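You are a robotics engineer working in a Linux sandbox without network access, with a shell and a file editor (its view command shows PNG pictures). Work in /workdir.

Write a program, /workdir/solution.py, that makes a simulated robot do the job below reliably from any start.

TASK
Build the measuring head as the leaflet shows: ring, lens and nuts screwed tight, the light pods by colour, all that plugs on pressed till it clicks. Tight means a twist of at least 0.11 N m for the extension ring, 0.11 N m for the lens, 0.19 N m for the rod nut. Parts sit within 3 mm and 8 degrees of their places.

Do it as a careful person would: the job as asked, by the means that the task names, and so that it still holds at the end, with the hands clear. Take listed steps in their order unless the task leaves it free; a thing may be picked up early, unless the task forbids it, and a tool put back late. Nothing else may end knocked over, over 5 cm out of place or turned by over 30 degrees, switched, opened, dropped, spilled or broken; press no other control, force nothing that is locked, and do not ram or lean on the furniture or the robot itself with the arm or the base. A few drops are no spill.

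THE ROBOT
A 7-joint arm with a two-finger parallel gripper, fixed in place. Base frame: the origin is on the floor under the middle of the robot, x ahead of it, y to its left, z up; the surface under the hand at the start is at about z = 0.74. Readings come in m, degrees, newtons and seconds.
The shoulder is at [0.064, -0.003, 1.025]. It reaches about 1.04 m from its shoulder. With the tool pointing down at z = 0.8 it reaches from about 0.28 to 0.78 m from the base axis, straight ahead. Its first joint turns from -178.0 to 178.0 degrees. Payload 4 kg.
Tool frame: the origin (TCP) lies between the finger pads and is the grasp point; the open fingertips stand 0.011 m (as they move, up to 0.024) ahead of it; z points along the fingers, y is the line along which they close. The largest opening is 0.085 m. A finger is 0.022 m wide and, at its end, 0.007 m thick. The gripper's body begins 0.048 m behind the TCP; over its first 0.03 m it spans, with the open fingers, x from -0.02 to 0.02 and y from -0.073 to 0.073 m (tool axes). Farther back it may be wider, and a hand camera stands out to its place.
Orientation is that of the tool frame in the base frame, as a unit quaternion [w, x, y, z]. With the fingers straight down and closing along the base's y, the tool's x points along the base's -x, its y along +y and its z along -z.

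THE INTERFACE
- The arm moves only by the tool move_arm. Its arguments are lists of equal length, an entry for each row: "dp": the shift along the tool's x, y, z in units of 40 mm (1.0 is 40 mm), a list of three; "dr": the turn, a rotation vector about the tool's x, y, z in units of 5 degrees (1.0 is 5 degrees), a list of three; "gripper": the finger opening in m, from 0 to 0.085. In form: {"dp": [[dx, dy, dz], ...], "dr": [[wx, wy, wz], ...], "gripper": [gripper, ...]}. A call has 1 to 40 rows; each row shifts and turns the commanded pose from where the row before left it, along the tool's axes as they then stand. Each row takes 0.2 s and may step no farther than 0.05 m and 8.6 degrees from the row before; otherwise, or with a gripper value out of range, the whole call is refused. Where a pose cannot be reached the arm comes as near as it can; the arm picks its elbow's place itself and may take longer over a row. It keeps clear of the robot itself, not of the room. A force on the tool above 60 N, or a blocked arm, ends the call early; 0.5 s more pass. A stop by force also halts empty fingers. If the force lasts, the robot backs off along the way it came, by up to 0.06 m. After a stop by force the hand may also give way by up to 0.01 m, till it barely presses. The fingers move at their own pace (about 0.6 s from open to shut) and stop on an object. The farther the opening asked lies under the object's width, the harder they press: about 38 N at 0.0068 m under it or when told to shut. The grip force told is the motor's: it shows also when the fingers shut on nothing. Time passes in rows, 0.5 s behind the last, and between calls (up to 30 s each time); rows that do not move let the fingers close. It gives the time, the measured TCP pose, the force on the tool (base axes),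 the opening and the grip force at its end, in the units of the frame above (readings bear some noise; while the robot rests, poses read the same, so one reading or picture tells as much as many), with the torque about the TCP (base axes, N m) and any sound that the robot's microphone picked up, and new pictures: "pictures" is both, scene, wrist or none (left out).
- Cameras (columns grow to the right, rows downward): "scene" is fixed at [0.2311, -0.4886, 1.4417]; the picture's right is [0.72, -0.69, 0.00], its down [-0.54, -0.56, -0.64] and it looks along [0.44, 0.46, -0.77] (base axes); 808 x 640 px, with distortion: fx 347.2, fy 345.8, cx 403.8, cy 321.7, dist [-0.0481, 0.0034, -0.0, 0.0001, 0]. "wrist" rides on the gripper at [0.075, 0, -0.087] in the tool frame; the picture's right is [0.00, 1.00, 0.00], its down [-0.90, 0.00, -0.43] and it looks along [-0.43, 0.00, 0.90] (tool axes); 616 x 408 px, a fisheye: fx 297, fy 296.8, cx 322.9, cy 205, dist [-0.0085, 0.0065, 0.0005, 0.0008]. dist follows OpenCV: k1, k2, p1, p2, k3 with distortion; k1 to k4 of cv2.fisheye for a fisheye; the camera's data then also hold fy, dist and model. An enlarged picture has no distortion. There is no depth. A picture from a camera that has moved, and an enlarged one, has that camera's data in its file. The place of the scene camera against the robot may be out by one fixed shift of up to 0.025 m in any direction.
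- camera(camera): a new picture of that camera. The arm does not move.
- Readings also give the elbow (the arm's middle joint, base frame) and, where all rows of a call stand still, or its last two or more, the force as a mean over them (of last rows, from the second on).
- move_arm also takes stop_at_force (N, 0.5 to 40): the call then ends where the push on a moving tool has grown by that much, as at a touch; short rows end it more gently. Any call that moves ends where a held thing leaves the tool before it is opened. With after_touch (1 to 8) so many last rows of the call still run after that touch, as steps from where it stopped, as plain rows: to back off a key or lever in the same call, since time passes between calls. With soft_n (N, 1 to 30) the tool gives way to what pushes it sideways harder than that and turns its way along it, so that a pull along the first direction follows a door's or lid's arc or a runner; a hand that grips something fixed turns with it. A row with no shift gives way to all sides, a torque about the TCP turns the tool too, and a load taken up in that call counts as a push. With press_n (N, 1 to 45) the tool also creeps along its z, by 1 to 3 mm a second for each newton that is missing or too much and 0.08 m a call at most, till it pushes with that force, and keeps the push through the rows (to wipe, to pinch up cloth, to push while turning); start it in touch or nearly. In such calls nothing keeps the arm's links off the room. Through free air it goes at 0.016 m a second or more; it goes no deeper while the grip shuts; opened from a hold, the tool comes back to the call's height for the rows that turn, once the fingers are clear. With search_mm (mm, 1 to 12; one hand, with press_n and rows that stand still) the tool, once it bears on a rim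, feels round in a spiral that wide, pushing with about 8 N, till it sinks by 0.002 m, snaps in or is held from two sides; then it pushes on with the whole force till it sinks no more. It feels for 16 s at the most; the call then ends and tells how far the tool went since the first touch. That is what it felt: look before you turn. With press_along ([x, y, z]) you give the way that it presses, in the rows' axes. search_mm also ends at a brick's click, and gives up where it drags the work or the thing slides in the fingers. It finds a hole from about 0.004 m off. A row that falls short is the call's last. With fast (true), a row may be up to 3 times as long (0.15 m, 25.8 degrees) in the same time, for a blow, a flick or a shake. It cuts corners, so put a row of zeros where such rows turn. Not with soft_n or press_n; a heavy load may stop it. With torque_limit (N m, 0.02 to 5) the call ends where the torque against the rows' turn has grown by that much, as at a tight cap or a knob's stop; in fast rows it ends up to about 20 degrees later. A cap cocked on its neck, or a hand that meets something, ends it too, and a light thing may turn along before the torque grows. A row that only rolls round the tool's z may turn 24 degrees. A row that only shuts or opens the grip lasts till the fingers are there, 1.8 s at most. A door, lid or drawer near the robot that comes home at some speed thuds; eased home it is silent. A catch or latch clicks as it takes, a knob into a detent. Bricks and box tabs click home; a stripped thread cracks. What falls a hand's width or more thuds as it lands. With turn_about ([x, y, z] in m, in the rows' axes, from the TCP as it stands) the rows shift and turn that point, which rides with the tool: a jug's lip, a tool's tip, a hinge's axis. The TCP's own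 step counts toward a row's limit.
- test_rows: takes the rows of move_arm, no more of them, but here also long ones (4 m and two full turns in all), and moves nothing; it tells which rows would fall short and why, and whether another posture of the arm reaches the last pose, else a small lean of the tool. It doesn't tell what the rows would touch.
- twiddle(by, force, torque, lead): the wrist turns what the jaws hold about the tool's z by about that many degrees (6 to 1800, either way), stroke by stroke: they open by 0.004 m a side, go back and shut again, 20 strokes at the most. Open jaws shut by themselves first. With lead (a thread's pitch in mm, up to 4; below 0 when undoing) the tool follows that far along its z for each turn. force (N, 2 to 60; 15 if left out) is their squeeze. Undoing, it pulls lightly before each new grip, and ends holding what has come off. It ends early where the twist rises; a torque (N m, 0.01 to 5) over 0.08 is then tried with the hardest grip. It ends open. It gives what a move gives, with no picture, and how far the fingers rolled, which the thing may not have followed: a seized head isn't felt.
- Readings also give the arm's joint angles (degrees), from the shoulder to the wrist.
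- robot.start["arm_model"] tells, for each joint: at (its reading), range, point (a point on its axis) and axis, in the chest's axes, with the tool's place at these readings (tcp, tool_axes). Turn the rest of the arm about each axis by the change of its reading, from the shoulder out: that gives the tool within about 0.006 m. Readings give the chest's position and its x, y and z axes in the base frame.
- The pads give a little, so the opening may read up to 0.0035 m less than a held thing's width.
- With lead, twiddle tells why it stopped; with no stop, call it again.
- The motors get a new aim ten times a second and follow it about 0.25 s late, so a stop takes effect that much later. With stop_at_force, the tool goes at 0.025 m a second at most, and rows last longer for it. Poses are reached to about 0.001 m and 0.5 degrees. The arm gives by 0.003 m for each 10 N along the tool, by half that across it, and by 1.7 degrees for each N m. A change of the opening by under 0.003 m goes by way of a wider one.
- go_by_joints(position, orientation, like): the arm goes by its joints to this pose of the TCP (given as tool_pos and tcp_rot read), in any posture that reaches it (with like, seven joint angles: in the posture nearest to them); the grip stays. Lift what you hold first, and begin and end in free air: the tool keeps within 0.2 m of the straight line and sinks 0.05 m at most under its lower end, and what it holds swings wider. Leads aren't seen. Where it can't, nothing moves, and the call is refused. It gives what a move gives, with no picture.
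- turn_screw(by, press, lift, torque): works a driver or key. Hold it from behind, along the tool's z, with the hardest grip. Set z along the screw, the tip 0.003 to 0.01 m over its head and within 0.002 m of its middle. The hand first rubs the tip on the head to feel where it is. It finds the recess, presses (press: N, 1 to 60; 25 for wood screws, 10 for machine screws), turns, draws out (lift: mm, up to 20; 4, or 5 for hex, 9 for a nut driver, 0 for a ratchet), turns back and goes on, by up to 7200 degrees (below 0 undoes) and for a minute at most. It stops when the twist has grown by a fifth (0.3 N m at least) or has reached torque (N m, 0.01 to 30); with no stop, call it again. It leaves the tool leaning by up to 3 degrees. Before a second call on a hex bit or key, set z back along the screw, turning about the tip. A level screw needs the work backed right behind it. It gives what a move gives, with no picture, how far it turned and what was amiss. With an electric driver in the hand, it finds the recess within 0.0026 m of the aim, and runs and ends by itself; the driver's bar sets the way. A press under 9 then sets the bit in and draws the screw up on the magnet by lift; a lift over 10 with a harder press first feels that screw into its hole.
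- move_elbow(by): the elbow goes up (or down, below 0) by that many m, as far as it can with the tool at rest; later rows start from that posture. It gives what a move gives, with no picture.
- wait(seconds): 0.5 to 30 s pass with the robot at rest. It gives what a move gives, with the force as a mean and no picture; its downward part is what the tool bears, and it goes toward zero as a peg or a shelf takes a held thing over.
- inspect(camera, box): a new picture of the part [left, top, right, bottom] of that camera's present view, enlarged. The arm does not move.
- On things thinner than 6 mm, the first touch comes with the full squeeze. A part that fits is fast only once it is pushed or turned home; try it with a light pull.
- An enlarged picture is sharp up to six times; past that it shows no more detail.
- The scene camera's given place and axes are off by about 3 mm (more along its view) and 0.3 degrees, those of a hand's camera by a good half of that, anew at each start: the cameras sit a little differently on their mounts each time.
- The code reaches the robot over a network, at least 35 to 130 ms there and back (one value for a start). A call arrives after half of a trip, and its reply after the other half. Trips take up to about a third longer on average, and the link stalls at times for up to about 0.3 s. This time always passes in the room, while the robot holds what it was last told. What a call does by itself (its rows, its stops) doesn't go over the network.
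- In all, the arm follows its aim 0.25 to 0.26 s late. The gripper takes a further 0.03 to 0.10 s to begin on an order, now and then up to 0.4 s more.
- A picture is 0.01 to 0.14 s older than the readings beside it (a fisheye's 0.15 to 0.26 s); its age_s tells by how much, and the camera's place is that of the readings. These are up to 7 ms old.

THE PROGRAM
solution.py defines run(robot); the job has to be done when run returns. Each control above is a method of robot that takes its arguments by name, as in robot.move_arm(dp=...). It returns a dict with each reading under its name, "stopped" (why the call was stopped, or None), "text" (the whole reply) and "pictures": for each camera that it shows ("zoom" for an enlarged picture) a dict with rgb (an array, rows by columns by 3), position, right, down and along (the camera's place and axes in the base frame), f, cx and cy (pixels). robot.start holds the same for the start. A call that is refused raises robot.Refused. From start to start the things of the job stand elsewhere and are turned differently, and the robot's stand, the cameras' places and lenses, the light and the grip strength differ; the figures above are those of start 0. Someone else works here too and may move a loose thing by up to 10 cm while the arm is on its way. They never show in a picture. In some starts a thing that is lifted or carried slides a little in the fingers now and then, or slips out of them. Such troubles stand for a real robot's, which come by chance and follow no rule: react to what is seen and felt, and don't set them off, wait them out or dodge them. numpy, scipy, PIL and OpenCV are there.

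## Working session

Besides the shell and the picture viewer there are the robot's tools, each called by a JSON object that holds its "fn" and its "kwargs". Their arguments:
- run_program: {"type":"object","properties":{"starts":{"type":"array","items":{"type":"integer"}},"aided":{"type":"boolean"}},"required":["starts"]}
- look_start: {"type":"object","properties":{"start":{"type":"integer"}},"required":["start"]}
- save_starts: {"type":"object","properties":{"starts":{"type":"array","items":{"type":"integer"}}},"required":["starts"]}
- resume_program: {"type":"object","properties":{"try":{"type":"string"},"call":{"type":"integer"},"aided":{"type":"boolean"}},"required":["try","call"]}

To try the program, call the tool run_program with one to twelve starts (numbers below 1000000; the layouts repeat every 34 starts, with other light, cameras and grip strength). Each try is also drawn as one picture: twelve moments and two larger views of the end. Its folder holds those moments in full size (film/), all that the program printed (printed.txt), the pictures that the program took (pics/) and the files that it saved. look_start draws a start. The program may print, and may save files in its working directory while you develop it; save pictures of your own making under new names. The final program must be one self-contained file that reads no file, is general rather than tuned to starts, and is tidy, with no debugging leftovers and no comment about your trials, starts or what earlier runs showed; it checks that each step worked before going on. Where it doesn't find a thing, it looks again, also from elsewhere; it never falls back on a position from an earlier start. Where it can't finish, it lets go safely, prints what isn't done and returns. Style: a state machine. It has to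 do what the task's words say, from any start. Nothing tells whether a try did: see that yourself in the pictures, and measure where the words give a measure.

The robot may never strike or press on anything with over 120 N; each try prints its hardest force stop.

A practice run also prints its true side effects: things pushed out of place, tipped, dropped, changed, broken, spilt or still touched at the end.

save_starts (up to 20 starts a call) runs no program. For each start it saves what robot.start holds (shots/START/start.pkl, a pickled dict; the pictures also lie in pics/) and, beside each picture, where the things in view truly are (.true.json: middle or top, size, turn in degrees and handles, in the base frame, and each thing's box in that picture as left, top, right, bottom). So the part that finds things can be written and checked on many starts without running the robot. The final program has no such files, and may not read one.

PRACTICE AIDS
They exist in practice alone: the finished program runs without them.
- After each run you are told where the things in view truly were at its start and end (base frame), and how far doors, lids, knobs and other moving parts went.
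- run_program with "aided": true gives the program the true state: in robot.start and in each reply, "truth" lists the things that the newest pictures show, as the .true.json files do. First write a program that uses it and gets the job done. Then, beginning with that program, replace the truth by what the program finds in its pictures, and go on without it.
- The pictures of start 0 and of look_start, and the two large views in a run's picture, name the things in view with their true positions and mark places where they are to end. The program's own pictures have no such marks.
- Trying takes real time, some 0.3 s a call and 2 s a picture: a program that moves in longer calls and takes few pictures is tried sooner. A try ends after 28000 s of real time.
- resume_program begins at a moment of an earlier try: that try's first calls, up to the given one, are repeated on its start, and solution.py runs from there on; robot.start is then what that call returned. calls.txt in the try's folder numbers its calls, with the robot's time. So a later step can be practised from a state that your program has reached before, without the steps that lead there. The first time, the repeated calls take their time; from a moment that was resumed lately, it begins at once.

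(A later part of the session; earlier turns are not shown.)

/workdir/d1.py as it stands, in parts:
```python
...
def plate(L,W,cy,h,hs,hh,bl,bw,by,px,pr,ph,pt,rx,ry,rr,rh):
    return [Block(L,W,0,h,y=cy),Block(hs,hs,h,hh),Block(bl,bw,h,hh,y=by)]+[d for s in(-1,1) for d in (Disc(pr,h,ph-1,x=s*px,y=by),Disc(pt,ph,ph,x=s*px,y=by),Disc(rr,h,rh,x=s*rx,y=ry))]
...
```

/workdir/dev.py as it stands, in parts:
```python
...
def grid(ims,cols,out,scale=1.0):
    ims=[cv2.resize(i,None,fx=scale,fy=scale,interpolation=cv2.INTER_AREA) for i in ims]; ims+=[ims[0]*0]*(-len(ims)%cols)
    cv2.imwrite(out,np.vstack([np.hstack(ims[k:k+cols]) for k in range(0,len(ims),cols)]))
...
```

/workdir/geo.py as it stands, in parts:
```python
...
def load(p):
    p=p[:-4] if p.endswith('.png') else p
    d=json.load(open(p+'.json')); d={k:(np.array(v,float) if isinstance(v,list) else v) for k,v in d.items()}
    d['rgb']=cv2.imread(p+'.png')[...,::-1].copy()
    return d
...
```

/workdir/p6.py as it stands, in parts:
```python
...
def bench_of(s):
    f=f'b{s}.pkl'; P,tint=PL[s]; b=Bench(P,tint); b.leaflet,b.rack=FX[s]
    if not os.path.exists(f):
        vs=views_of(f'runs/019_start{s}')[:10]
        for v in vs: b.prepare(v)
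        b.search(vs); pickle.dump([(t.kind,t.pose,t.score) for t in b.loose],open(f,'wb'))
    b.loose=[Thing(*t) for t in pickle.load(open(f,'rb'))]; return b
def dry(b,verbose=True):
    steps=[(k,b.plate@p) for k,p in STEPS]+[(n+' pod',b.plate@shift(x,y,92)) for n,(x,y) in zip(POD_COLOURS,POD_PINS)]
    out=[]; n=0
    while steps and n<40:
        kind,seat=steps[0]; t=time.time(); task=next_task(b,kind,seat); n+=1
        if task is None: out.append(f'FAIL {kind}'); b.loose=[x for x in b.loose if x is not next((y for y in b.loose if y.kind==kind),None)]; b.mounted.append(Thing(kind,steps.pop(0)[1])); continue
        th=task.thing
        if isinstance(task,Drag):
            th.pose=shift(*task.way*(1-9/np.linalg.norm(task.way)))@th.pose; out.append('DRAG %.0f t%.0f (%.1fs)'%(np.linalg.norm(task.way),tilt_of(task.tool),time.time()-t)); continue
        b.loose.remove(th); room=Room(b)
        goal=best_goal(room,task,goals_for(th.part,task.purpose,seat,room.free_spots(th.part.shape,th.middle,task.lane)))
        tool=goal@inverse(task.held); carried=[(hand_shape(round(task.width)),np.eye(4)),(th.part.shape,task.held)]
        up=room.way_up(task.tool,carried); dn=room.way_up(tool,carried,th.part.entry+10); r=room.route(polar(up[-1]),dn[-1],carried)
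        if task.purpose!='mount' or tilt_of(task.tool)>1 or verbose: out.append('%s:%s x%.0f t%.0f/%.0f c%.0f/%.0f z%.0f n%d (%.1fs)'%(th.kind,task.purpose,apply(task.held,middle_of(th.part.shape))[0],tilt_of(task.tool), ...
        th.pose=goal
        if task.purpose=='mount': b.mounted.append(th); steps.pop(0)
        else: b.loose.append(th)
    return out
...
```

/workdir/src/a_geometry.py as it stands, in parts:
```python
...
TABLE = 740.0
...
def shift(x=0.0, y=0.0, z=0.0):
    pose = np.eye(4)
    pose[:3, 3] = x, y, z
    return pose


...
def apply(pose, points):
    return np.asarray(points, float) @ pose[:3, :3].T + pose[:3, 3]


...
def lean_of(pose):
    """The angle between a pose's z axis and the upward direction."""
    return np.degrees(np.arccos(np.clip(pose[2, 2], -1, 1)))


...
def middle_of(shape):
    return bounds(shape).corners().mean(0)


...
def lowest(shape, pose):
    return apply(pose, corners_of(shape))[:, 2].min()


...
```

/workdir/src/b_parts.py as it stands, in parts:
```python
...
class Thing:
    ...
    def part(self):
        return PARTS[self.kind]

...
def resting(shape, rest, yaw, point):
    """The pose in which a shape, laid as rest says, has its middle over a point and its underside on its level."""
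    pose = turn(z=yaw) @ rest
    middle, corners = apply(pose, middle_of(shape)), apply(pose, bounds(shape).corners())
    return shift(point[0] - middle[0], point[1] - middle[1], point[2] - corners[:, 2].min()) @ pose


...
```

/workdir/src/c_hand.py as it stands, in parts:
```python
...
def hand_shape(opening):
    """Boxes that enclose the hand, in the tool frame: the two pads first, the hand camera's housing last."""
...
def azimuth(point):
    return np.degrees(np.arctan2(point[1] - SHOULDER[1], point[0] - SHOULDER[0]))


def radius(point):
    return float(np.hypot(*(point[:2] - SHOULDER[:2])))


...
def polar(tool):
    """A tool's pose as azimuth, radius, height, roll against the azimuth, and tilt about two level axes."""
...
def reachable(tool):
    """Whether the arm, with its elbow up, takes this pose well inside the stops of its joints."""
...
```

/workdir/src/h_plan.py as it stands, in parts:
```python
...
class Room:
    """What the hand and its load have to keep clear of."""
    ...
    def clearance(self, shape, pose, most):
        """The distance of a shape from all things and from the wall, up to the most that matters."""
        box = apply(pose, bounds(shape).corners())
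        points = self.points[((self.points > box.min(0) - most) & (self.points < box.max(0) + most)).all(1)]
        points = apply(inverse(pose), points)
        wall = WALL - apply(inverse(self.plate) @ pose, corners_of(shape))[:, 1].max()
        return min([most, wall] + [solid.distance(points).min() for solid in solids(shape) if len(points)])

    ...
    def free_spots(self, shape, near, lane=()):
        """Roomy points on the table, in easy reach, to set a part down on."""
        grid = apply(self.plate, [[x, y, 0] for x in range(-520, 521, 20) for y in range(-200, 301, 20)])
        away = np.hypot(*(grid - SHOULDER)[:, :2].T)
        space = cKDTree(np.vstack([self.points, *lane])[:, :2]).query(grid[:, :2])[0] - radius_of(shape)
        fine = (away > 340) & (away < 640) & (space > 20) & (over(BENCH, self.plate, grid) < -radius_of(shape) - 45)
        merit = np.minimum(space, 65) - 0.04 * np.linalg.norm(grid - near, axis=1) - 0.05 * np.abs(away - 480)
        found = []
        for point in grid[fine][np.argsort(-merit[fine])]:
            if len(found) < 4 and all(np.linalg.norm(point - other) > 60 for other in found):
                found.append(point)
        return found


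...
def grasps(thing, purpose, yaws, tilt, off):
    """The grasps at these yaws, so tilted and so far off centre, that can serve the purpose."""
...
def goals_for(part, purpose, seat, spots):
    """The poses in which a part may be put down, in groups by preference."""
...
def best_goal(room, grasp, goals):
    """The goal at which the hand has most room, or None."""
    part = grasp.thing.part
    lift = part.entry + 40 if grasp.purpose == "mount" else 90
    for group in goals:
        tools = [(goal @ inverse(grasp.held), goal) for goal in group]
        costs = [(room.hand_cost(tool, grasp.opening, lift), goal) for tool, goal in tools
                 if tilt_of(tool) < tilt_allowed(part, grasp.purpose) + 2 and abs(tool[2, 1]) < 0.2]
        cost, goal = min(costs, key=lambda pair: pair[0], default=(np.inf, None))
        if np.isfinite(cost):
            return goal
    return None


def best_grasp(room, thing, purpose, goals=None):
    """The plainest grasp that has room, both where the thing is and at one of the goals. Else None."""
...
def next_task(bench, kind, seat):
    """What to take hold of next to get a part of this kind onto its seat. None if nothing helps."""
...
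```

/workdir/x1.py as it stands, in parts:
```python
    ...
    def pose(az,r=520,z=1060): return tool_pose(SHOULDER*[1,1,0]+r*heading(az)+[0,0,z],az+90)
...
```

```bash
cd /workdir; ls runs; ls runs/018_start2 | head; tail -60 runs/018_start2/log.txt | cut -c1-260; cat runs/019_start59/printed.txt | tail -5 | cut -c1-600; cat lay.py | head -30
```

```text
003_start2
004_start2
005_start2
006_start2
007_start2
008_start2
009_start2
010_start2
011_start2
012_start2
013_start2
014_start2
015_start2
016_start2
017_start2
018_start2
019_start34
019_start35
019_start39
019_start42
019_start45
019_start48
019_start51
019_start55
019_start58
019_start59
019_start63
019_start65
calls.txt
film
film.png
log.txt
pics
printed.txt
solution.py
held0 [ 0.28 -0.53 27.6 ] [  0.37  -0.08 104.9 ]
  inhand [-0.06 -0.02 27.6 ] [-0. -0.  0.] 0.6630434782608695
lifted t 566.7 [ 402.4 -269.5  847.9] lean 0.3 F [ 0.6 -0.2 -0.1] T [0.04, -0.02, 0.01] w 25.1 37.2 {'mean force': [0.09, 0.21, 0.63], 'stops so far': '7, the hardest at 82 N'}
  inhand [-0.06 -0.03 27.6 ] [ 0.  0. -0.] 0.7391304347826086
  inhand [-0.06 -0.02 27.6 ] [ 0.  0. -0.] 0.8152173913043478
press5 over seat 6.9 t 579.3 [ 497.5 -116.2  866.5] lean 0.3 F [-1.1  1.4  5.6] T [0.03, 0.04, -0.01] w 25.1 37.7 {'mean force': [-1.26, 0.52, 2.83], 'stops so far': '7, the hardest at 82 N'}
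press5 over seat 6.9 t 580.7 [ 497.5 -116.2  866.5] lean 0.2 F [-1.3  0.7  3.4] T [-0.02, 0.0, -0.06] w 25.1 38.2 {'mean force': [-1.41, 0.31, 4.63], 'stops so far': '7, the hardest at 82 N'}
twiddle t 643.6 [ 497.5 -116.3  863.5] lean 0.6 F [-0.1 -0.7  0.1] T [-0.02, -0.01, 0.02] w 38.4 0.0 {'mean force': [0.31, -0.01, -0.08], 'stops so far': '7, the hardest at 82 N', 'fingers rolled': 950.0, 'strokes': 6}
  truth [([0.498, -0.116, 0.844], 25.0, 0, [0.836, 0.851]), ([0.519, -0.393, 0.747], -28.0, 0, [0.74, 0.755])]
twiddle t 715.2 [ 498.  -116.2  861.2] lean 0.7 F [-0.3 -1.  -0.2] T [0.01, -0.02, -0.01] w 38.4 0.0 {'mean force': [-0.2, -0.03, 0.11], 'stops so far': '7, the hardest at 82 N', 'fingers rolled': 900.0, 'strokes': 6}
  truth [([0.498, -0.116, 0.841], -155.0, 0, [0.833, 0.848]), ([0.519, -0.393, 0.747], -28.0, 0, [0.74, 0.755])]
twiddle t 753.8 [ 497.8 -115.9  860.2] lean 0.6 F [ 0.8 -0.3  0.5] T [-0.01, -0.02, -0.04] w 38.4 0.0 {'stopped': 'the twist at the wrist rose to the torque asked for', 'mean force': [-0.01, -0.15, 0.17], 'stops so far': '7, the hardest at 82 N', 'fingers roll
  truth [([0.498, -0.116, 0.839], -131.0, 0, [0.832, 0.847]), ([0.519, -0.393, 0.747], -28.0, 0, [0.74, 0.755])]
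  truth [([0.498, -0.116, 0.839], -131.0, 0, [0.832, 0.847]), ([0.519, -0.393, 0.747], -28.0, 0, [0.74, 0.755])]
locate [ 519. -393.  740.] [ 518.23 -392.52  740.  ] -28.0 0.7946428571428571
near t 763.9 [ 519.5 -393.4  773.6] lean 0.2 F [0.3 0.  0.3] T [0.0, 0.01, 0.01] w 44.2 0.0 {'stops so far': '7, the hardest at 82 N'}
at t 766.3 [ 518.7 -392.7  767.3] lean 0.2 F [-0.7  0.4 -0.3] T [-0.02, 0.04, 0.01] w 44.2 0.0 {'mean force': [-0.17, 0.43, -0.22], 'stops so far': '7, the hardest at 82 N'}
shut t 768.2 [ 518.7 -392.7  767.3] lean 0.2 F [ 0.2 -0.1 -0.6] T [0.0, 0.03, -0.02] w 25.1 37.4 {'mean force': [0.2, 0.05, -0.09], 'stops so far': '7, the hardest at 82 N'}
held0 [-0.45  0.1  27.3 ] [  0.14   0.08 -11.99]
  inhand [-0.18 -0.14 27.3 ] [-0.  0. -0.] 0.7741935483870968
lifted t 769.9 [ 520.1 -390.9  847.9] lean 0.2 F [-0.3 -0.1 -0.5] T [0.03, 0.0, 0.0] w 25.1 38.1 {'mean force': [-0.38, 0.01, 0.2], 'stops so far': '7, the hardest at 82 N'}
  inhand [-0.18 -0.14 27.3 ] [-0. -0.  0.] 0.7391304347826086
  inhand [-0.2  -0.16 27.3 ] [ 0.  0. -0.] 0.8064516129032258
press5 over seat 7.1 t 777.8 [ 497.5 -280.1  866.4] lean 0.0 F [-1.8  0.9  5.2] T [0.04, 0.09, -0.02] w 25.1 38.3 {'mean force': [-0.65, 0.34, 3.09], 'stops so far': '7, the hardest at 82 N'}
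press5 over seat 7.1 t 779.2 [ 497.5 -280.1  866.4] lean 0.1 F [-0.3  1.7  6.1] T [0.09, 0.03, -0.03] w 25.1 37.7 {'mean force': [-1.46, 0.73, 4.99], 'stops so far': '7, the hardest at 82 N'}
twiddle t 842.0 [ 497.7 -280.   863.9] lean 0.4 F [0.1 0.3 0.9] T [-0.01, 0.01, 0.01] w 38.5 0.1 {'mean force': [0.09, -0.36, -0.1], 'stops so far': '7, the hardest at 82 N', 'fingers rolled': 950.0, 'strokes': 6}
  truth [([0.498, -0.116, 0.839], -131.0, 0, [0.832, 0.847]), ([0.498, -0.28, 0.844], 146.0, 0, [0.836, 0.851])]
twiddle t 914.0 [ 497.7 -280.4  860.9] lean 0.8 F [-0.7  0.2  0.2] T [-0.02, 0.0, 0.02] w 38.5 0.1 {'mean force': [-0.18, -0.06, -0.12], 'stops so far': '7, the hardest at 82 N', 'fingers rolled': 900.0, 'strokes': 6}
  truth [([0.498, -0.116, 0.839], -131.0, 0, [0.832, 0.847]), ([0.498, -0.28, 0.841], -35.0, 0, [0.833, 0.848])]
twiddle t 952.3 [ 497.4 -280.1  860.6] lean 1.0 F [-0.5 -0.2 -0.1] T [0.04, 0.04, 0.02] w 38.5 0.1 {'stopped': 'the twist at the wrist rose to the torque asked for', 'mean force': [-0.11, 0.08, 0.17], 'stops so far': '7, the hardest at 82 N', 'fingers rolled':
  truth [([0.498, -0.116, 0.839], -131.0, 0, [0.832, 0.847]), ([0.498, -0.28, 0.839], -12.0, 0, [0.832, 0.847])]
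  truth [([0.498, -0.116, 0.839], -131.0, 0, [0.832, 0.847]), ([0.498, -0.28, 0.839], -12.0, 0, [0.832, 0.847])]
locate [ 355. -473.  740.] [ 354.37 -473.1   740.  ] 109.0 0.7884615384615384
near t 961.7 [ 356.2 -474.2  775.6] lean 0.0 F [ 0.2  0.5 -0.2] T [0.0, 0.0, -0.02] w 36.3 0.1 {'stops so far': '7, the hardest at 82 N'}
at t 965.2 [ 354.  -472.8  767.4] lean 0.1 F [ 0.2 -0.9 -0.7] T [0.02, 0.02, -0.03] w 36.3 0.0 {'mean force': [-0.03, 0.06, 0.04], 'stops so far': '7, the hardest at 82 N'}
shut t 967.4 [ 354.  -472.9  767.4] lean 0.1 F [0.7 0.  0. ] T [0.01, 0.0, -0.04] w 17.9 38.2 {'mean force': [-0.09, 0.14, 0.24], 'stops so far': '7, the hardest at 82 N'}
held0 [ 0.34 -0.12 27.4 ] [   0.13   -0.09 -158.69]
  inhand [ 0.33  0.06 27.4 ] [ 0. -0. -0.] 0.725925925925926
lifted t 969.1 [ 355.  -476.6  852.2] lean 0.1 F [-0.6  0.7  0.2] T [0.0, -0.03, 0.04] w 17.9 37.8 {'mean force': [-0.13, -0.16, 0.48], 'stops so far': '7, the hardest at 82 N'}
  inhand [ 0.23  0.04 27.4 ] [0. 0. 0.] 0.7925925925925926
  inhand [ 0.28  0.03 27.4 ] [ 0.  0. -0.] 0.5955882352941176
press3 over seat 4.6 t 976.4 [ 472.5 -164.7  864. ] lean 0.3 F [-0.2  0.4  0. ] T [-0.03, 0.0, 0.0] w 17.9 38.0 {'mean force': [-0.16, -0.26, -0.22], 'stops so far': '7, the hardest at 82 N'}
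press3 over seat 0.6 t 977.8 [ 472.7 -164.9  860. ] lean 0.3 F [-0.3  0.9  2.1] T [0.01, 0.02, 0.0] w 17.9 37.8 {'mean force': [-0.3, -0.09, 0.84], 'stops so far': '7, the hardest at 82 N'}
press8 over seat -0.3 t 979.2 [ 472.3 -165.2  859.1] lean 0.3 F [-1.9  0.7  8. ] T [0.07, 0.06, 0.0] w 17.9 37.1 {'mean force': [-1.83, 0.09, 6.59], 'heard': 'snap', 'stops so far': '7, the hardest at 82 N'}
press15 over seat -0.3 t 980.6 [ 472.3 -165.2  859.1] lean 0.3 F [-4.7  1.8 17.2] T [0.08, 0.09, 0.04] w 17.9 37.7 {'mean force': [-3.82, 1.03, 14.51], 'stops so far': '7, the hardest at 82 N'}
  truth [([0.473, -0.165, 0.84], 159.0, 0, [0.832, 0.847]), ([0.352, -0.36, 0.747], -112.0, 0, [0.74, 0.755]), ([0.498, -0.451, 0.747], 11.0, 0, [0.74, 0.755]), ([0.582, -0.291, 0.747], 28.0, 0, [0.74, 0.755])]
locate [ 352. -360.  740.] [ 352.16 -360.36  740.  ] -112.0 0.8076923076923077
near t 989.0 [ 351.8 -359.6  765. ] lean 0.4 F [-0.6  0.4  0.3] T [0.0, -0.04, 0.0] w 35.7 0.0 {'stops so far': '7, the hardest at 82 N'}
at t 993.6 [ 352.  -360.7  767.2] lean 0.3 F [ 0.7  0.8 -0.9] T [0.02, 0.02, -0.04] w 35.7 0.1 {'mean force': [0.16, 0.03, 0.26], 'stops so far': '7, the hardest at 82 N'}
shut t 995.6 [ 351.9 -360.7  767.1] lean 0.4 F [-0.3  0.   0.7] T [0.02, 0.0, 0.01] w 17.8 37.5 {'mean force': [-0.08, 0.36, -0.15], 'stops so far': '7, the hardest at 82 N'}
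held0 [ 0.1  -0.39 27.1 ] [ 0.16  0.4  61.95]
  inhand [-0.79  0.04 27.11] [ 0. -0. -0.] 0.7121212121212122
lifted t 997.3 [ 350.4 -359.3  841.1] lean 0.3 F [-0.5 -0.3 -0.6] T [0.0, -0.03, -0.03] w 17.8 38.0 {'mean force': [-0.09, 0.43, 0.27], 'stops so far': '7, the hardest at 82 N'}
  inhand [-0.74  0.04 27.11] [-0.  0. -0.] 0.8257575757575758
  inhand [-0.57  0.03 27.11] [-0. -0. -0.] 0.6136363636363636
press3 over seat 5.1 t 1010.1 [ 473.3 -230.3  864.2] lean 0.1 F [-0.1 -0.5  1.2] T [-0.03, 0.0, 0.03] w 17.8 37.7 {'mean force': [-0.12, 0.08, 0.3], 'stops so far': '7, the hardest at 82 N'}
press3 over seat 4.8 t 1011.5 [ 473.1 -230.4  863.9] lean 0.2 F [ 0.1 -2.2  1.8] T [-0.08, -0.01, -0.02] w 17.8 37.7 {'mean force': [0.36, -1.39, 2.3], 'stops so far': '7, the hardest at 82 N'}
press8 over seat 0.7 t 1012.9 [ 472.9 -230.7  859.8] lean 0.2 F [ 0.8 -3.4  1. ] T [-0.12, -0.04, 0.01] w 17.8 37.7 {'mean force': [0.24, -2.27, 4.11], 'stops so far': '7, the hardest at 82 N'}
press15 over seat -1.0 t 1014.2 [ 473.2 -231.3  858.1] lean 0.3 F [-2.4 -1.  15.9] T [0.03, 0.1, 0.02] w 17.8 38.0 {'mean force': [-1.4, -1.29, 12.16], 'heard': 'snap', 'stops so far': '7, the hardest at 82 N'}
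  truth [([0.473, -0.165, 0.84], 159.0, 0, [0.832, 0.847]), ([0.473, -0.231, 0.84], -62.0, 0, [0.832, 0.847]), ([0.498, -0.451, 0.747], 11.0, 0, [0.74, 0.755]), ([0.582, -0.291, 0.747], 28.0, 0, [0.74, 0.755])]
           ~~~~~~~~~~~~^^
Refused: it found no way there; nothing moved
import json,glob,numpy as np
def things(s):
    T={}
    for c in ('scene','wrist'):
        for t in json.load(open(f'/workdir/shots/{s}/pics/000_{c}.true.json'))['things']:
            T[(t['name'],tuple(t['centre']))]=t
    return list(T.values())
if __name__=='__main__':
  for s in range(34):
    T=things(s); o=[]
    for t in T:
        x,y=t['centre'][0]*1000-60,t['centre'][1]*1000; r=np.hypot(x,y); az=np.degrees(np.arctan2(y,x))
        if t['name']=='light bridge': o.insert(0,'bridge r%4.0f az%4.0f rel%4.0f |'%(r,az,(t['yaw']-az+90)%180-90))
        elif r>700 or r<270: o.append('%s r%.0f'%(t['name'].split()[-1],r))
    print(s,len(T),*o)
```

```bash
cd /workdir; ls v | head -50; ls runs/018_start2/film; cat runs/018_start2/printed.txt | tail -12 | cut -c1-900; python - <<'E'
import pickle
d=pickle.load(open('shots/25/start.pkl','rb'))
print({k:v for k,v in d.items() if k not in('pictures','text')})
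print(d['text'])
print({k:(v if k!='rgb' else v.shape) for k,v in d['pictures']['wrist'].items()})
E
```

```text
a.png
b.png
00_165s.png
01_195s.png
02_320s.png
03_381s.png
04_471s.png
05_528s.png
06_644s.png
07_754s.png
08_842s.png
09_914s.png
10_984s.png
11_1020s.png
{'stopped': None, 'time': 0.0, 'tool_pos': [0.4601, -0.0072, 1.1158], 'tcp_rot': [0.001, 0.0, 1.0, 0.0], 'contact_force': [0.1, -0.6, -0.3], 'wrist_torque': [0.01, 0.04, 0.0], 'width': 0.0849, 'gripper_force': 0.0, 'joint angles': [126.7, -39.6, 80.0, 82.0, 40.1, 102.5, 140.7], 'elbow': [0.2255, -0.2058, 1.3553], 'chest position': [0.0001, -0.0001, 1.0248], 'chest axes': [[1.0, 0.0, 0.0], [0.0, 1.0, 0.0], [0.0, 0.0, 1.0]], 'arm_model': {'at': [126.68, -39.61, 79.97, 81.98, 40.08, 102.48, 140.72], 'range': [[-175.0, 175.0], [-126.0, 126.0], [-175.0, 175.0], [2.0, 145.0], [-175.0, 175.0], [-117.0, 117.0], [-175.0, 175.0]], 'point': [[0.06, 0.0, -0.1284], [0.0643, 0.0032, 0.0], [0.1495, -0.1006, 0.1621], [0.2259, -0.2049, 0.3281], [0.3796, -0.073, 0.3775], [0.4596, -0.0074, 0.4005], [0.4597, -0.0072, 0.2331]], 'axis': [[0.0, 0.0, 1.0], [-0.802, -0.5973, 0.0], [-0.3809, 0.5114, -0.7704], [-0.5928, 0.5043, 0.6279], [-0.7558, -0.6176, -0.2175], [-0.6327, 0.7744, -0.0007], [-0.0015, -0.0004, 1.0]], 'slides': [False, False, False, False, False, False, False], 'tcp': [0.46, -0.0072, 0.091], 'tool_axes': [[-1.0, 0.0006, -0.0015], [0.0006, 1.0, 0.0004], [0.0015, 0.0004, -1.0]]}}
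time: 0.0
tool_pos: [0.4601, -0.0072, 1.1158]
tcp_rot: [0.001, 0.0, 1.0, 0.0]
contact_force: [0.1, -0.6, -0.3]
wrist_torque: [0.01, 0.04, 0.0]
width: 0.0849
gripper_force: 0.0
joint angles: [126.7, -39.6, 80.0, 82.0, 40.1, 102.5, 140.7]
elbow: [0.2255, -0.2058, 1.3553]
chest position: [0.0001, -0.0001, 1.0248]
chest axes: [[1.0, 0.0, 0.0], [0.0, 1.0, 0.0], [0.0, 0.0, 1.0]]
{'position': array([ 0.3853, -0.0075,  1.2037]), 'right': array([ 8.e-04,  1.e+00, -3.e-04]), 'down': array([ 9.022e-01, -5.000e-04,  4.313e-01]), 'along': array([ 4.313e-01, -6.000e-04, -9.022e-01]), 'f': 297.0, 'cx': 322.9, 'cy': 205.0, 'fy': 296.8, 'dist': array([-0.0085,  0.0065,  0.0005,  0.0008]), 'model': 'fisheye', 'age_s': 0.222, 'rgb': (408, 616, 3)}
```

View /workdir/runs/018_start2/film.png

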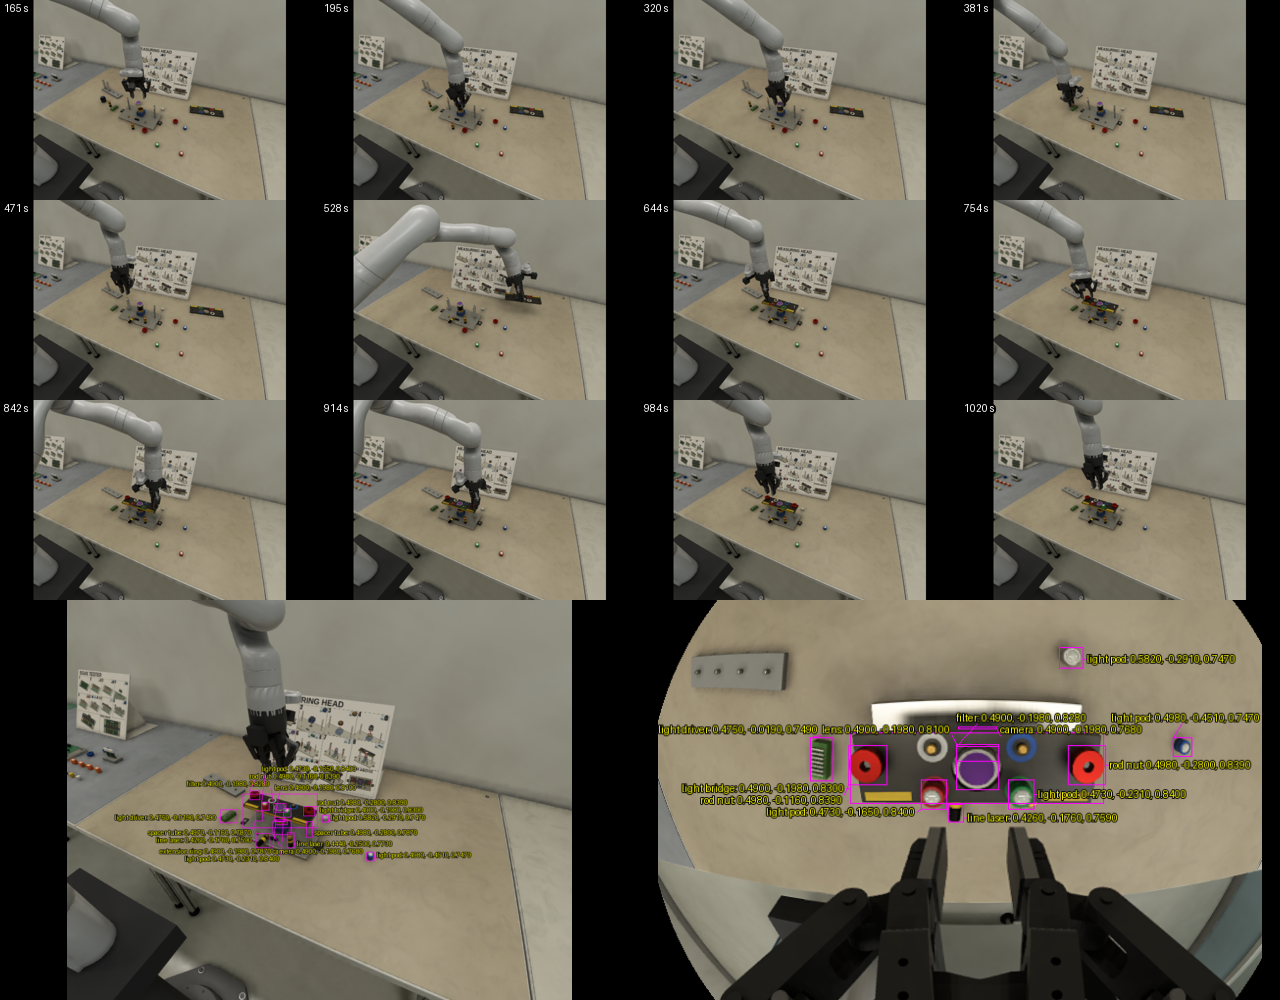

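```bash
cd /workdir; sed -i 's/max(p\[2,3\] for p in r)-TABLE/max([p[2,3] for p in r]+[0])-TABLE/' p6.py; OMP_NUM_THREADS=1 timeout 500 python p6.py 55 39 2>&1 | cut -c1-1500; cat p7.py
```

```text
55 16 [] filter:stand x4 t0/0 c14/20 z106 n6 (0.3s) | laser:lay x-7 t10/10 c7/20 z109 n26 (0.6s) | laser:lay x-0 t0/0 c20/20 z107 n23 (0.6s) | laser:lay x-0 t0/0 c20/20 z-740 n0 (0.5s) | laser:lay x-0 t0/0 c20/20 z-740 n0 (0.5s) | laser:lay x-0 t0/0 c20/20 z-740 n0 (0.5s) | laser:lay x-0 t0/0 c20/20 z-740 n0 (0.5s) | laser:lay x-0 t0/0 c20/20 z-740 n0 (0.5s) | laser:lay x-0 t0/0 c20/20 z-740 n0 (0.5s) | laser:lay x-0 t0/0 c20/20 z-740 n0 (0.5s) | laser:lay x-0 t0/0 c20/20 z-740 n0 (0.5s) | laser:lay x-0 t0/0 c20/20 z-740 n0 (0.5s) | laser:lay x-0 t0/0 c20/20 z-740 n0 (0.5s) | laser:lay x-0 t0/0 c20/20 z-740 n0 (0.5s) | laser:lay x-0 t0/0 c20/20 z-740 n0 (0.5s) | laser:lay x-0 t0/0 c20/20 z-740 n0 (0.5s) | laser:lay x-0 t0/0 c20/20 z-740 n0 (0.5s) | laser:lay x-0 t0/0 c20/20 z-740 n0 (0.5s) | laser:lay x-0 t0/0 c20/20 z-740 n0 (0.5s) | laser:lay x-0 t0/0 c20/20 z-740 n0 (0.5s) | laser:lay x-0 t0/0 c20/20 z-740 n0 (0.5s) | laser:lay x-0 t0/0 c20/20 z-740 n0 (0.6s) | laser:lay x-0 t0/0 c20/20 z-740 n0 (0.5s) | laser:lay x-0 t0/0 c20/20 z-740 n0 (0.6s) | laser:lay x-0 t0/0 c20/20 z-740 n0 (0.6s) | laser:lay x-0 t0/0 c20/20 z-740 n0 (0.6s) | laser:lay x-0 t0/0 c20/20 z-740 n0 (0.6s) | laser:lay x-0 t0/0 c20/20 z-740 n0 (0.6s) | laser:lay x-0 t0/0 c20/20 z-740 n0 (0.6s) | laser:lay x-0 t0/0 c20/20 z-740 n0 (0.5s) | laser:lay x-0 t0/0 c20/20 z-740 n0 (0.5s) | laser:lay x-0 t0/0 c20/20 z-740 n0 (0.5s) | laser:lay x-0 t0/0 c20/20 z-740 n0 (0.5s) | laser:lay x-0 t0/0 c20/20 z-740 n0 (0
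39 16 [] laser:lay x-7 t10/10 c2/20 z141 n6 (0.3s) | laser:lay x-0 t0/0 c20/20 z107 n4 (0.3s) | laser:stand x1 t37/53 c20/9 z118 n24 (0.4s) | bridge:mount x-2 t20/20 c20/18 z146 n19 (1.9s)
from p6 import *
def topview(b,centre,tools=(),R=160):
    im=np.full((640,640,3),255,np.uint8); f=lambda p:(int(320+(apply(inverse(b.plate),p)[0]-c[0])*320/R),int(320-(apply(inverse(b.plate),p)[1]-c[1])*320/R)); c=apply(inverse(b.plate),centre)
    P=Room(b).points; P=P[np.linalg.norm((P-centre)[:,:2],axis=1)<1.5*R]
    for p in P[np.argsort(P[:,2])]:
        h=min(255,int((p[2]-TABLE)*2.5)); cv2.circle(im,f(p),2,(255-h,100,h),-1)
    cv2.line(im,f(centre),f(centre-60*heading(azimuth(centre))),(0,0,0),2)
    return im
ims=[]
for s,kind in ((35,'driver'),(39,'laser'),(55,'laser'),(51,'green pod')):
    b=bench_of(s); th=max([t for t in b.loose if t.kind==kind],key=lambda t:t.lying); room=Room(b,[th]); print(s,kind,(inverse(b.plate)@th.pose)[:3,3],radius(th.middle),lean_of(th.pose))
    for purpose in ('stand','lay') if th.lying else ('stand',):
      for tilt in (-60,-45,-30,-15,0,15,30,45,60):
        G=list(grasps(th,purpose,tilt,60))
        if G: print('  ',purpose,tilt,[(int(reachable(g.tool)),int(reachable(shift(z=90)@g.tool)),round(room.clearance(hand_shape(round(g.opening)),g.tool,9))) for g in G[::1+len(G)//10]])
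    ims.append(topview(b,th.middle))
grid(ims,4,'v/a.png',0.6)
```

```bash
cd /workdir; cat > p7.py <<'E'
from p6 import *
b=bench_of(55); th=max([t for t in b.loose if t.kind=='laser'],key=lambda t:t.lying); room=Room(b,[th])
spots=room.free_spots(th.part.shape,th.middle); print([(radius(s),azimuth(s)) for s in spots])
for side in (-90,90,0,180,45,-45,135,-135):
    th.pose=resting(th.part.shape,ON_END,azimuth(spots[0])+side,spots[0])
    yaws=np.degrees(np.arctan2(th.pose[1,2],th.pose[0,2]))+np.array([0,180])
    print('side',side)
    for tilt in (-60,-53,-45,-37,-30,30,37,45,53,60):
        for g in grasps(th,'stand',yaws,tilt,0):
            sh=hand_shape(round(g.opening))
            print('   ',tilt,polar(g.tool)[3:],reachable(g.tool),reachable(shift(z=90)@g.tool),'low %.0f'%(lowest(sh[4:],g.tool)-TABLE),'cl %.0f'%room.clearance(sh,g.tool,9),'held',apply(g.held,middle_of(th.part.shape)),best_goal(room,g,goals_for(th.part,'stand',None,spots)) is not None)
E
OMP_NUM_THREADS=1 timeout 500 python p7.py 2>&1 | cut -c1-200 | head -60
```

```text
[(459.987559799464, np.float64(27.73370801726397)), (445.918435148724, np.float64(35.11773768454009)), (439.6566233331508, np.float64(42.84526383128885)), (636.5846404382953, np.float64(69.43872892009
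side -90
    -60 [-88.3   59.97   1.78] True True low -23 cl 9 held [ 8.25  0.   20.55] True
    -53 [-88.75  52.99   1.16] True True low -6 cl 9 held [ 9.3   0.   19.58] True
    -45 [-88.88  44.99   0.88] True True low 14 cl 9 held [ 8.35  0.   21.13] True
    -37 [-89.11  36.99   0.57] True True low 31 cl 9 held [ 7.4   0.   21.68] True
    -30 [-89.03  30.     0.51] True True low 34 cl 9 held [ 4.43  0.   23.23] True
    30 [90.97 30.    0.51] True True low 34 cl 9 held [-4.43  0.   23.23] False
    37 [90.89 36.99  0.57] False True low 31 cl 9 held [-7.4   0.   21.68] False
    45 [91.12 44.99  0.88] False True low 27 cl 9 held [-8.35  0.   21.13] True
    53 [91.25 52.99  1.16] False False low 22 cl 9 held [-9.3   0.   19.58] True
    60 [91.7  59.97  1.78] False False low 18 cl 9 held [-8.25  0.   20.55] True
side 90
    -60 [ 88.3  -59.97   1.78] True True low -23 cl -4 held [ 8.25  0.   20.55] True
    -53 [ 88.75 -52.99   1.16] True True low -6 cl -1 held [ 9.3   0.   19.58] True
    -45 [ 88.88 -44.99   0.88] True True low 14 cl 9 held [ 8.35  0.   21.13] True
    -37 [ 89.11 -36.99   0.57] True True low 31 cl 9 held [ 7.4   0.   21.68] True
    -30 [ 89.03 -30.     0.51] True True low 34 cl 9 held [ 4.43  0.   23.23] True
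    30 [-90.97 -30.     0.51] True True low 34 cl 9 held [-4.43  0.   23.23] False
    37 [-90.89 -36.99   0.57] False True low 31 cl 9 held [-7.4   0.   21.68] False
    45 [-91.12 -44.99   0.88] False True low 27 cl 9 held [-8.35  0.   21.13] True
    53 [-91.25 -52.99   1.16] False False low 22 cl 9 held [-9.3   0.   19.58] True
    60 [-91.7  -59.97   1.78] False False low 18 cl 9 held [-8.25  0.   20.55] True
side 0
    -60 [ 0. -0. 60.] False False low -23 cl -18 held [ 8.25  0.   20.55] True
    -53 [ 0.  0. 53.] False False low -6 cl -12 held [ 9.3   0.   19.58] True
    -45 [ 0. -0. 45.] True False low 14 cl 0 held [ 8.35  0.   21.13] True
    -37 [ 0. -0. 37.] True True low 31 cl 9 held [ 7.4   0.   21.68] True
    -30 [ 0. -0. 30.] True True low 34 cl 9 held [ 4.43  0.   23.23] True
    30 [180.   0.  30.] False False low 34 cl 9 held [-4.43  0.   23.23] False
    37 [180.   0.  37.] False False low 31 cl 9 held [-7.4   0.   21.68] False
    45 [180.   0.  45.] False False low 27 cl 9 held [-8.35  0.   21.13] True
    53 [180.   0.  53.] False False low 22 cl 1 held [-9.3   0.   19.58] True
    60 [180.   0.  60.] False False low 18 cl -4 held [-8.25  0.   20.55] True
side 180
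    -60 [180.   0. -60.] False False low -23 cl 9 held [ 8.25  0.   20.55] True
    -53 [180.   0. -53.] False False low -6 cl 9 held [ 9.3   0.   19.58] True
    -45 [180.   0. -45.] False False low 14 cl 9 held [ 8.35  0.   21.13] True
    -37 [180.   0. -37.] False False low 31 cl 9 held [ 7.4   0.   21.68] True
    -30 [180.   0. -30.] False False low 34 cl 9 held [ 4.43  0.   23.23] True
    30 [  0.  -0. -30.] False False low 34 cl 9 held [-4.43  0.   23.23] False
    37 [  0.  -0. -37.] False False low 31 cl 9 held [-7.4   0.   21.68] False
    45 [  0.   0. -45.] False False low 27 cl 9 held [-8.35  0.   21.13] True
    53 [  0.  -0. -53.] False False low 22 cl 9 held [-9.3   0.   19.58] True
    60 [  0.   0. -60.] False False low 18 cl 9 held [-8.25  0.   20.55] True
side 45
    -60 [ 43.82 -41.54  43.29] False False low -23 cl -19 held [ 8.25  0.   20.55] True
    -53 [ 44.13 -36.91  38.04] True False low -6 cl -16 held [ 9.3   0.   19.58] True
    -45 [ 44.22 -31.38  32.25] True True low 14 cl -10 held [ 8.35  0.   21.13] True
    -37 [ 44.38 -25.87  26.44] True True low 31 cl 9 held [ 7.4   0.   21.68] True
    -30 [ 44.32 -20.96  21.46] True True low 34 cl 9 held [ 4.43  0.   23.23] True
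    30 [-135.68  -20.96   21.46] False False low 34 cl 9 held [-4.43  0.   23.23] False
    37 [-135.62  -25.87   26.44] False False low 31 cl 9 held [-7.4   0.   21.68] False
    45 [-135.78  -31.38   32.25] False False low 27 cl 9 held [-8.35  0.   21.13] True
    53 [-135.87  -36.91   38.04] False False low 22 cl -6 held [-9.3   0.   19.58] True
    60 [-136.18  -41.54   43.29] False False low 18 cl -12 held [-8.25  0.   20.55] True
side -45
    -60 [-43.82  41.54  43.29] False False low -23 cl 4 held [ 8.25  0.   20.55] True
    -53 [-44.13  36.91  38.04] True False low -6 cl 4 held [ 9.3   0.   19.58] True
    -45 [-44.22  31.38  32.25] True True low 14 cl 9 held [ 8.35  0.   21.13] True
```

```bash
cd /workdir; python - <<'E'
import re
p='src/h_plan.py'; s=open(p).read()
old=s[s.index("        cost, goal = min(costs, key=lambda pair: pair[0], default=(np.inf, None))"):s.index("    return None\n\n\ndef best_grasp")]
new='''        for cost, goal in sorted(costs, key=lambda pair: pair[0]):
            if np.isfinite(cost) and (grasp.purpose != "lay" or best_grasp(room, Thing(grasp.thing.kind, goal), "stand")):
                return goal
'''
s=s.replace(old,new)
s=s.replace("0.05 * np.abs(away - 480)","0.1 * np.abs(away - 480)")
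open(p,'w').write(s)
E
OMP_NUM_THREADS=1 timeout 550 python p6.py 55 39 35 51 42 2>&1 | cut -c1-900
```

```text
55 16 [] filter:stand x4 t0/0 c14/20 z106 n6 (0.3s) | laser:lay x-7 t10/10 c7/20 z109 n26 (0.8s) | laser:lay x-0 t0/0 c20/20 z107 n23 (0.7s) | laser:lay x-0 t0/0 c20/20 z-740 n0 (0.6s) | laser:lay x-0 t0/0 c20/20 z-740 n0 (0.6s) | laser:lay x-0 t0/0 c20/20 z-740 n0 (0.6s) | laser:lay x-0 t0/0 c20/20 z-740 n0 (0.6s) | laser:lay x-0 t0/0 c20/20 z-740 n0 (0.6s) | laser:lay x-0 t0/0 c20/20 z-740 n0 (0.6s) | laser:lay x-0 t0/0 c20/20 z-740 n0 (0.6s) | laser:lay x-0 t0/0 c20/20 z-740 n0 (0.6s) | laser:lay x-0 t0/0 c20/20 z-740 n0 (0.6s) | laser:lay x-0 t0/0 c20/20 z-740 n0 (0.6s) | laser:lay x-0 t0/0 c20/20 z-740 n0 (0.5s) | laser:lay x-0 t0/0 c20/20 z-740 n0 (0.6s) | laser:lay x-0 t0/0 c20/20 z-740 n0 (0.5s) | laser:lay x-0 t0/0 c20/20 z-740 n0 (0.6s) | laser:lay x-0 t0/0 c20/20 z-740 n0 (0.6s) | laser:lay x-0 t0/0 c20/20 z-740 n0 (0.6s) | laser:lay x-0 t0/0 c20/20 z-740 n0 (0.5s) | laser:lay
39 16 [] laser:lay x-7 t10/10 c2/20 z141 n5 (0.3s) | laser:lay x-0 t0/0 c20/20 z107 n3 (0.4s) | laser:stand x1 t37/53 c20/9 z118 n24 (0.4s) | bridge:mount x-2 t20/20 c20/18 z146 n19 (2.0s)
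35 16 [] laser:stand x0 t0/0 c14/20 z124 n8 (0.2s) | filter:stand x-7 t15/15 c20/20 z108 n8 (0.3s) | driver:stand x-7 t0/0 c4/20 z105 n8 (0.5s)
51 16 [] tube:mount x-6 t15/15 c12/9 z195 n9 (0.2s) | tube:mount x-6 t15/15 c20/9 z195 n15 (0.2s) | red pod:stand x-5 t10/10 c20/20 z109 n6 (1.2s) | white pod:stand x0 t0/0 c20/20 z107 n5 (0.7s) | DRAG 189 t37 (0.4s) | bridge:mount x-3 t10/10 c20/18 z145 n10 (0.0s) | nut:stand x4 t0/0 c20/20 z168 n15 (0.4s) | green pod:stand x-4 t0/0 c2/20 z147 n9 (0.6s)
42 16 [] laser:stand x0 t0/0 c15/20 z124 n14 (0.2s) | driver:stand x-4 t25/25 c20/20 z110 n12 (0.4s) | DRAG 174 t25 (0.4s)
```

```bash
cd /workdir; cat > p7.py <<'E'
from p6 import *
b=bench_of(55)
steps=[(k,b.plate@p) for k,p in STEPS]
for n in range(14):
    kind,seat=steps[0]; task=next_task(b,kind,seat); th=task.thing
    b.loose.remove(th); room=Room(b)
    goal=best_goal(room,task,goals_for(th.part,task.purpose,seat,room.free_spots(th.part.shape,th.middle,task.lane)))
    print(kind,th.kind,task.purpose,'from',radius(th.middle),azimuth(th.middle),lean_of(th.pose),'to',radius(goal[:3,3]),azimuth(goal[:3,3]),lean_of(goal))
    th.pose=goal
    if task.purpose=='mount': b.mounted.append(th); steps.pop(0)
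    else: b.loose.append(th)
    if task.purpose=='lay' and n>7: break
room=Room(b,[th]); spots=room.free_spots(th.part.shape,th.middle);print([(radius(s),azimuth(s)) for s in spots])
yaws=np.degrees(np.arctan2(th.pose[1,2],th.pose[0,2]))+np.array([0,180])
for tilt in (-45,-37,-30,30,37,45):
        for g in grasps(th,'stand',yaws,tilt,0):
            sh=hand_shape(round(g.opening))
            print('   ',tilt,polar(g.tool)[3:],reachable(g.tool),reachable(shift(z=90)@g.tool),'low %.0f'%(lowest(sh[4:],g.tool)-TABLE),'cl %.0f'%room.clearance(sh,g.tool,9),'held',apply(g.held,middle_of(th.part.shape)),best_goal(room,g,goals_for(th.part,'stand',None,spots)) is not None)
E
OMP_NUM_THREADS=1 timeout 500 python p7.py 2>&1 | cut -c1-200 | head -60
```

```text
camera camera mount from 522.5602283112083 73.46310522866371 0.0 to 619.3798845855785 30.35028629725987 0.0
ring ring mount from 515.5138107867543 48.24743777928418 0.0 to 619.3798845855785 30.35028629725987 0.0
lens lens mount from 438.7199737415747 64.36216412391914 0.0 to 619.3798845855785 30.35028629725987 0.0
filter filter stand from 700.2319601150266 42.18655015725839 0.0 to 479.94759060950474 47.79942581561704 0.0
filter filter mount from 479.94759060950474 47.79942581561704 0.0 to 619.3798845855785 30.35028629725987 0.0
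driver driver mount from 565.0270964121098 58.850878962154674 8.537736462515939e-07 to 574.9839446727296 29.19415176905969 0.0
laser laser lay from 671.0975794516952 19.311982632177845 89.99999999999999 to 460.4666710743194 25.119775393661072 89.99999999999999
laser laser lay from 459.987559799464 27.73370801726397 89.99999999999999 to 460.46667107431944 30.34764064086687 89.99999999999999
laser laser lay from 459.987559799464 27.73370801726397 89.99999999999999 to 460.46667107431944 30.34764064086687 89.99999999999999
[(459.987559799464, np.float64(27.73370801726397)), (445.918435148724, np.float64(35.11773768454009)), (479.94759060950474, np.float64(47.79942581561704)), (466.93691108462406, np.float64(55.295722269
    -45 [-88.88  44.99   0.88] True True low 14 cl 9 held [ 8.35  0.   21.13] False
    -37 [-89.11  36.99   0.57] True True low 31 cl 9 held [ 7.4   0.   21.68] False
    -30 [-89.03  30.     0.51] True True low 34 cl 9 held [ 4.43  0.   23.23] False
    30 [90.97 30.    0.51] True True low 34 cl 9 held [-4.43  0.   23.23] False
    37 [90.89 36.99  0.57] False True low 31 cl 9 held [-7.4   0.   21.68] False
    45 [91.12 44.99  0.88] False True low 27 cl 9 held [-8.35  0.   21.13] True
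```

```bash
cd /workdir; python - <<'E'
p='src/h_plan.py'; s=open(p).read()
old=s[s.index("        found = []\n        for point in grid[fine]"):s.index("        return found\n")]
new='''        found = []
        for point in grid[fine][np.argsort(-merit[fine])]:
            alike = [other for other in found if (radius(other) > 540) == (radius(point) > 540)]
            if len(alike) < 3 and all(np.linalg.norm(point - other) > 60 for other in alike):
                found.append(point)
'''
s=s.replace(old,new)
s=s.replace('"""Roomy points on the table, in easy reach, to set a part down on."""','"""Roomy points on the table, some near the robot and some farther out, to set a part down on."""')
open(p,'w').write(s)
E
OMP_NUM_THREADS=1 timeout 550 python p6.py 55 39 35 51 42 45 48 58 63 65 2>&1 | cut -c1-700
```

```text
55 16 [] filter:stand x4 t0/0 c14/20 z106 n6 (0.3s) | laser:lay x-7 t10/10 c7/20 z109 n26 (0.6s) | laser:stand x8 t45/45 c20/20 z140 n14 (0.2s) | laser:stand x-2 t10/10 c20/20 z125 n7 (0.2s) | DRAG 174 t37 (2.7s) | bridge:mount x-0 t15/15 c9/18 z146 n5 (0.0s) | nut:stand x-6 t15/15 c20/20 z110 n8 (0.3s) | green pod:stand x-5 t10/10 c9/20 z139 n14 (0.4s)
39 16 [] laser:lay x-7 t10/10 c2/20 z141 n5 (0.4s) | laser:stand x8 t45/45 c16/20 z140 n17 (0.2s) | bridge:mount x-2 t20/20 c20/18 z146 n19 (0.1s)
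35 16 [] laser:stand x0 t0/0 c14/20 z124 n8 (0.2s) | filter:stand x-7 t15/15 c20/20 z108 n8 (0.3s) | driver:stand x-7 t0/0 c4/20 z105 n8 (0.6s)
51 16 [] tube:mount x-6 t15/15 c12/9 z195 n9 (0.2s) | tube:mount x-6 t15/15 c20/9 z195 n15 (0.2s) | red pod:stand x-5 t10/10 c20/20 z109 n6 (0.6s) | white pod:stand x0 t0/0 c20/20 z107 n5 (0.5s) | DRAG 189 t37 (0.4s) | bridge:mount x-3 t10/10 c20/18 z145 n10 (0.0s) | nut:stand x4 t0/0 c20/20 z168 n15 (0.4s) | green pod:stand x-4 t0/0 c2/20 z147 n9 (0.4s)
42 16 [] laser:stand x0 t0/0 c15/20 z124 n14 (0.2s) | driver:stand x-4 t25/25 c20/20 z110 n12 (0.5s) | DRAG 174 t25 (0.4s)
45 16 [] laser:stand x-2 t10/10 c20/20 z155 n11 (0.4s) | tube:mount x-4 t10/10 c11/9 z195 n8 (0.2s) | tube:mount x-4 t10/10 c20/9 z195 n13 (0.2s) | DRAG 84 t37 (0.3s) | bridge:mount x-2 t20/20 c20/18 z146 n24 (0.1s) | nut:stand x-6 t15/15 c20/20 z140 n11 (0.4s) | blue pod:stand x-5 t10/10 c20/20 z109 n7 (0.3s)
48 16 [] DRAG 129 t37 (0.7s) | bridge:mount x-0 t15/15 c20/18 z146 n10 (0.1s)
58 16 [] laser:stand x0 t0/0 c20/20 z124 n8 (0.2s) | driver:stand x0 t0/0 c14/20 z107 n6 (0.2s) | laser:lay x0 t0/0 c19/20 z137 n16 (0.2s) | laser:stand x8 t45/45 c20/20 z110 n24 (0.2s) | bridge:mount x-3 t10/10 c20/18 z145 n16 (0.0s)
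63 16 [] tube:mount x-4 t10/10 c20/9 z195 n16 (0.2s) | bridge:mount x-3 t10/10 c20/18 z145 n15 (0.1s)
65 16 [] laser:stand x0 t0/0 c11/20 z144 n15 (0.2s) | filter:stand x6 t10/10 c20/20 z108 n5 (0.3s) | DRAG 54 t37 (0.1s) | bridge:mount x-2 t20/20 c20/18 z146 n23 (0.1s) | nut:stand x-4 t10/10 c20/20 z109 n7 (0.3s)
```

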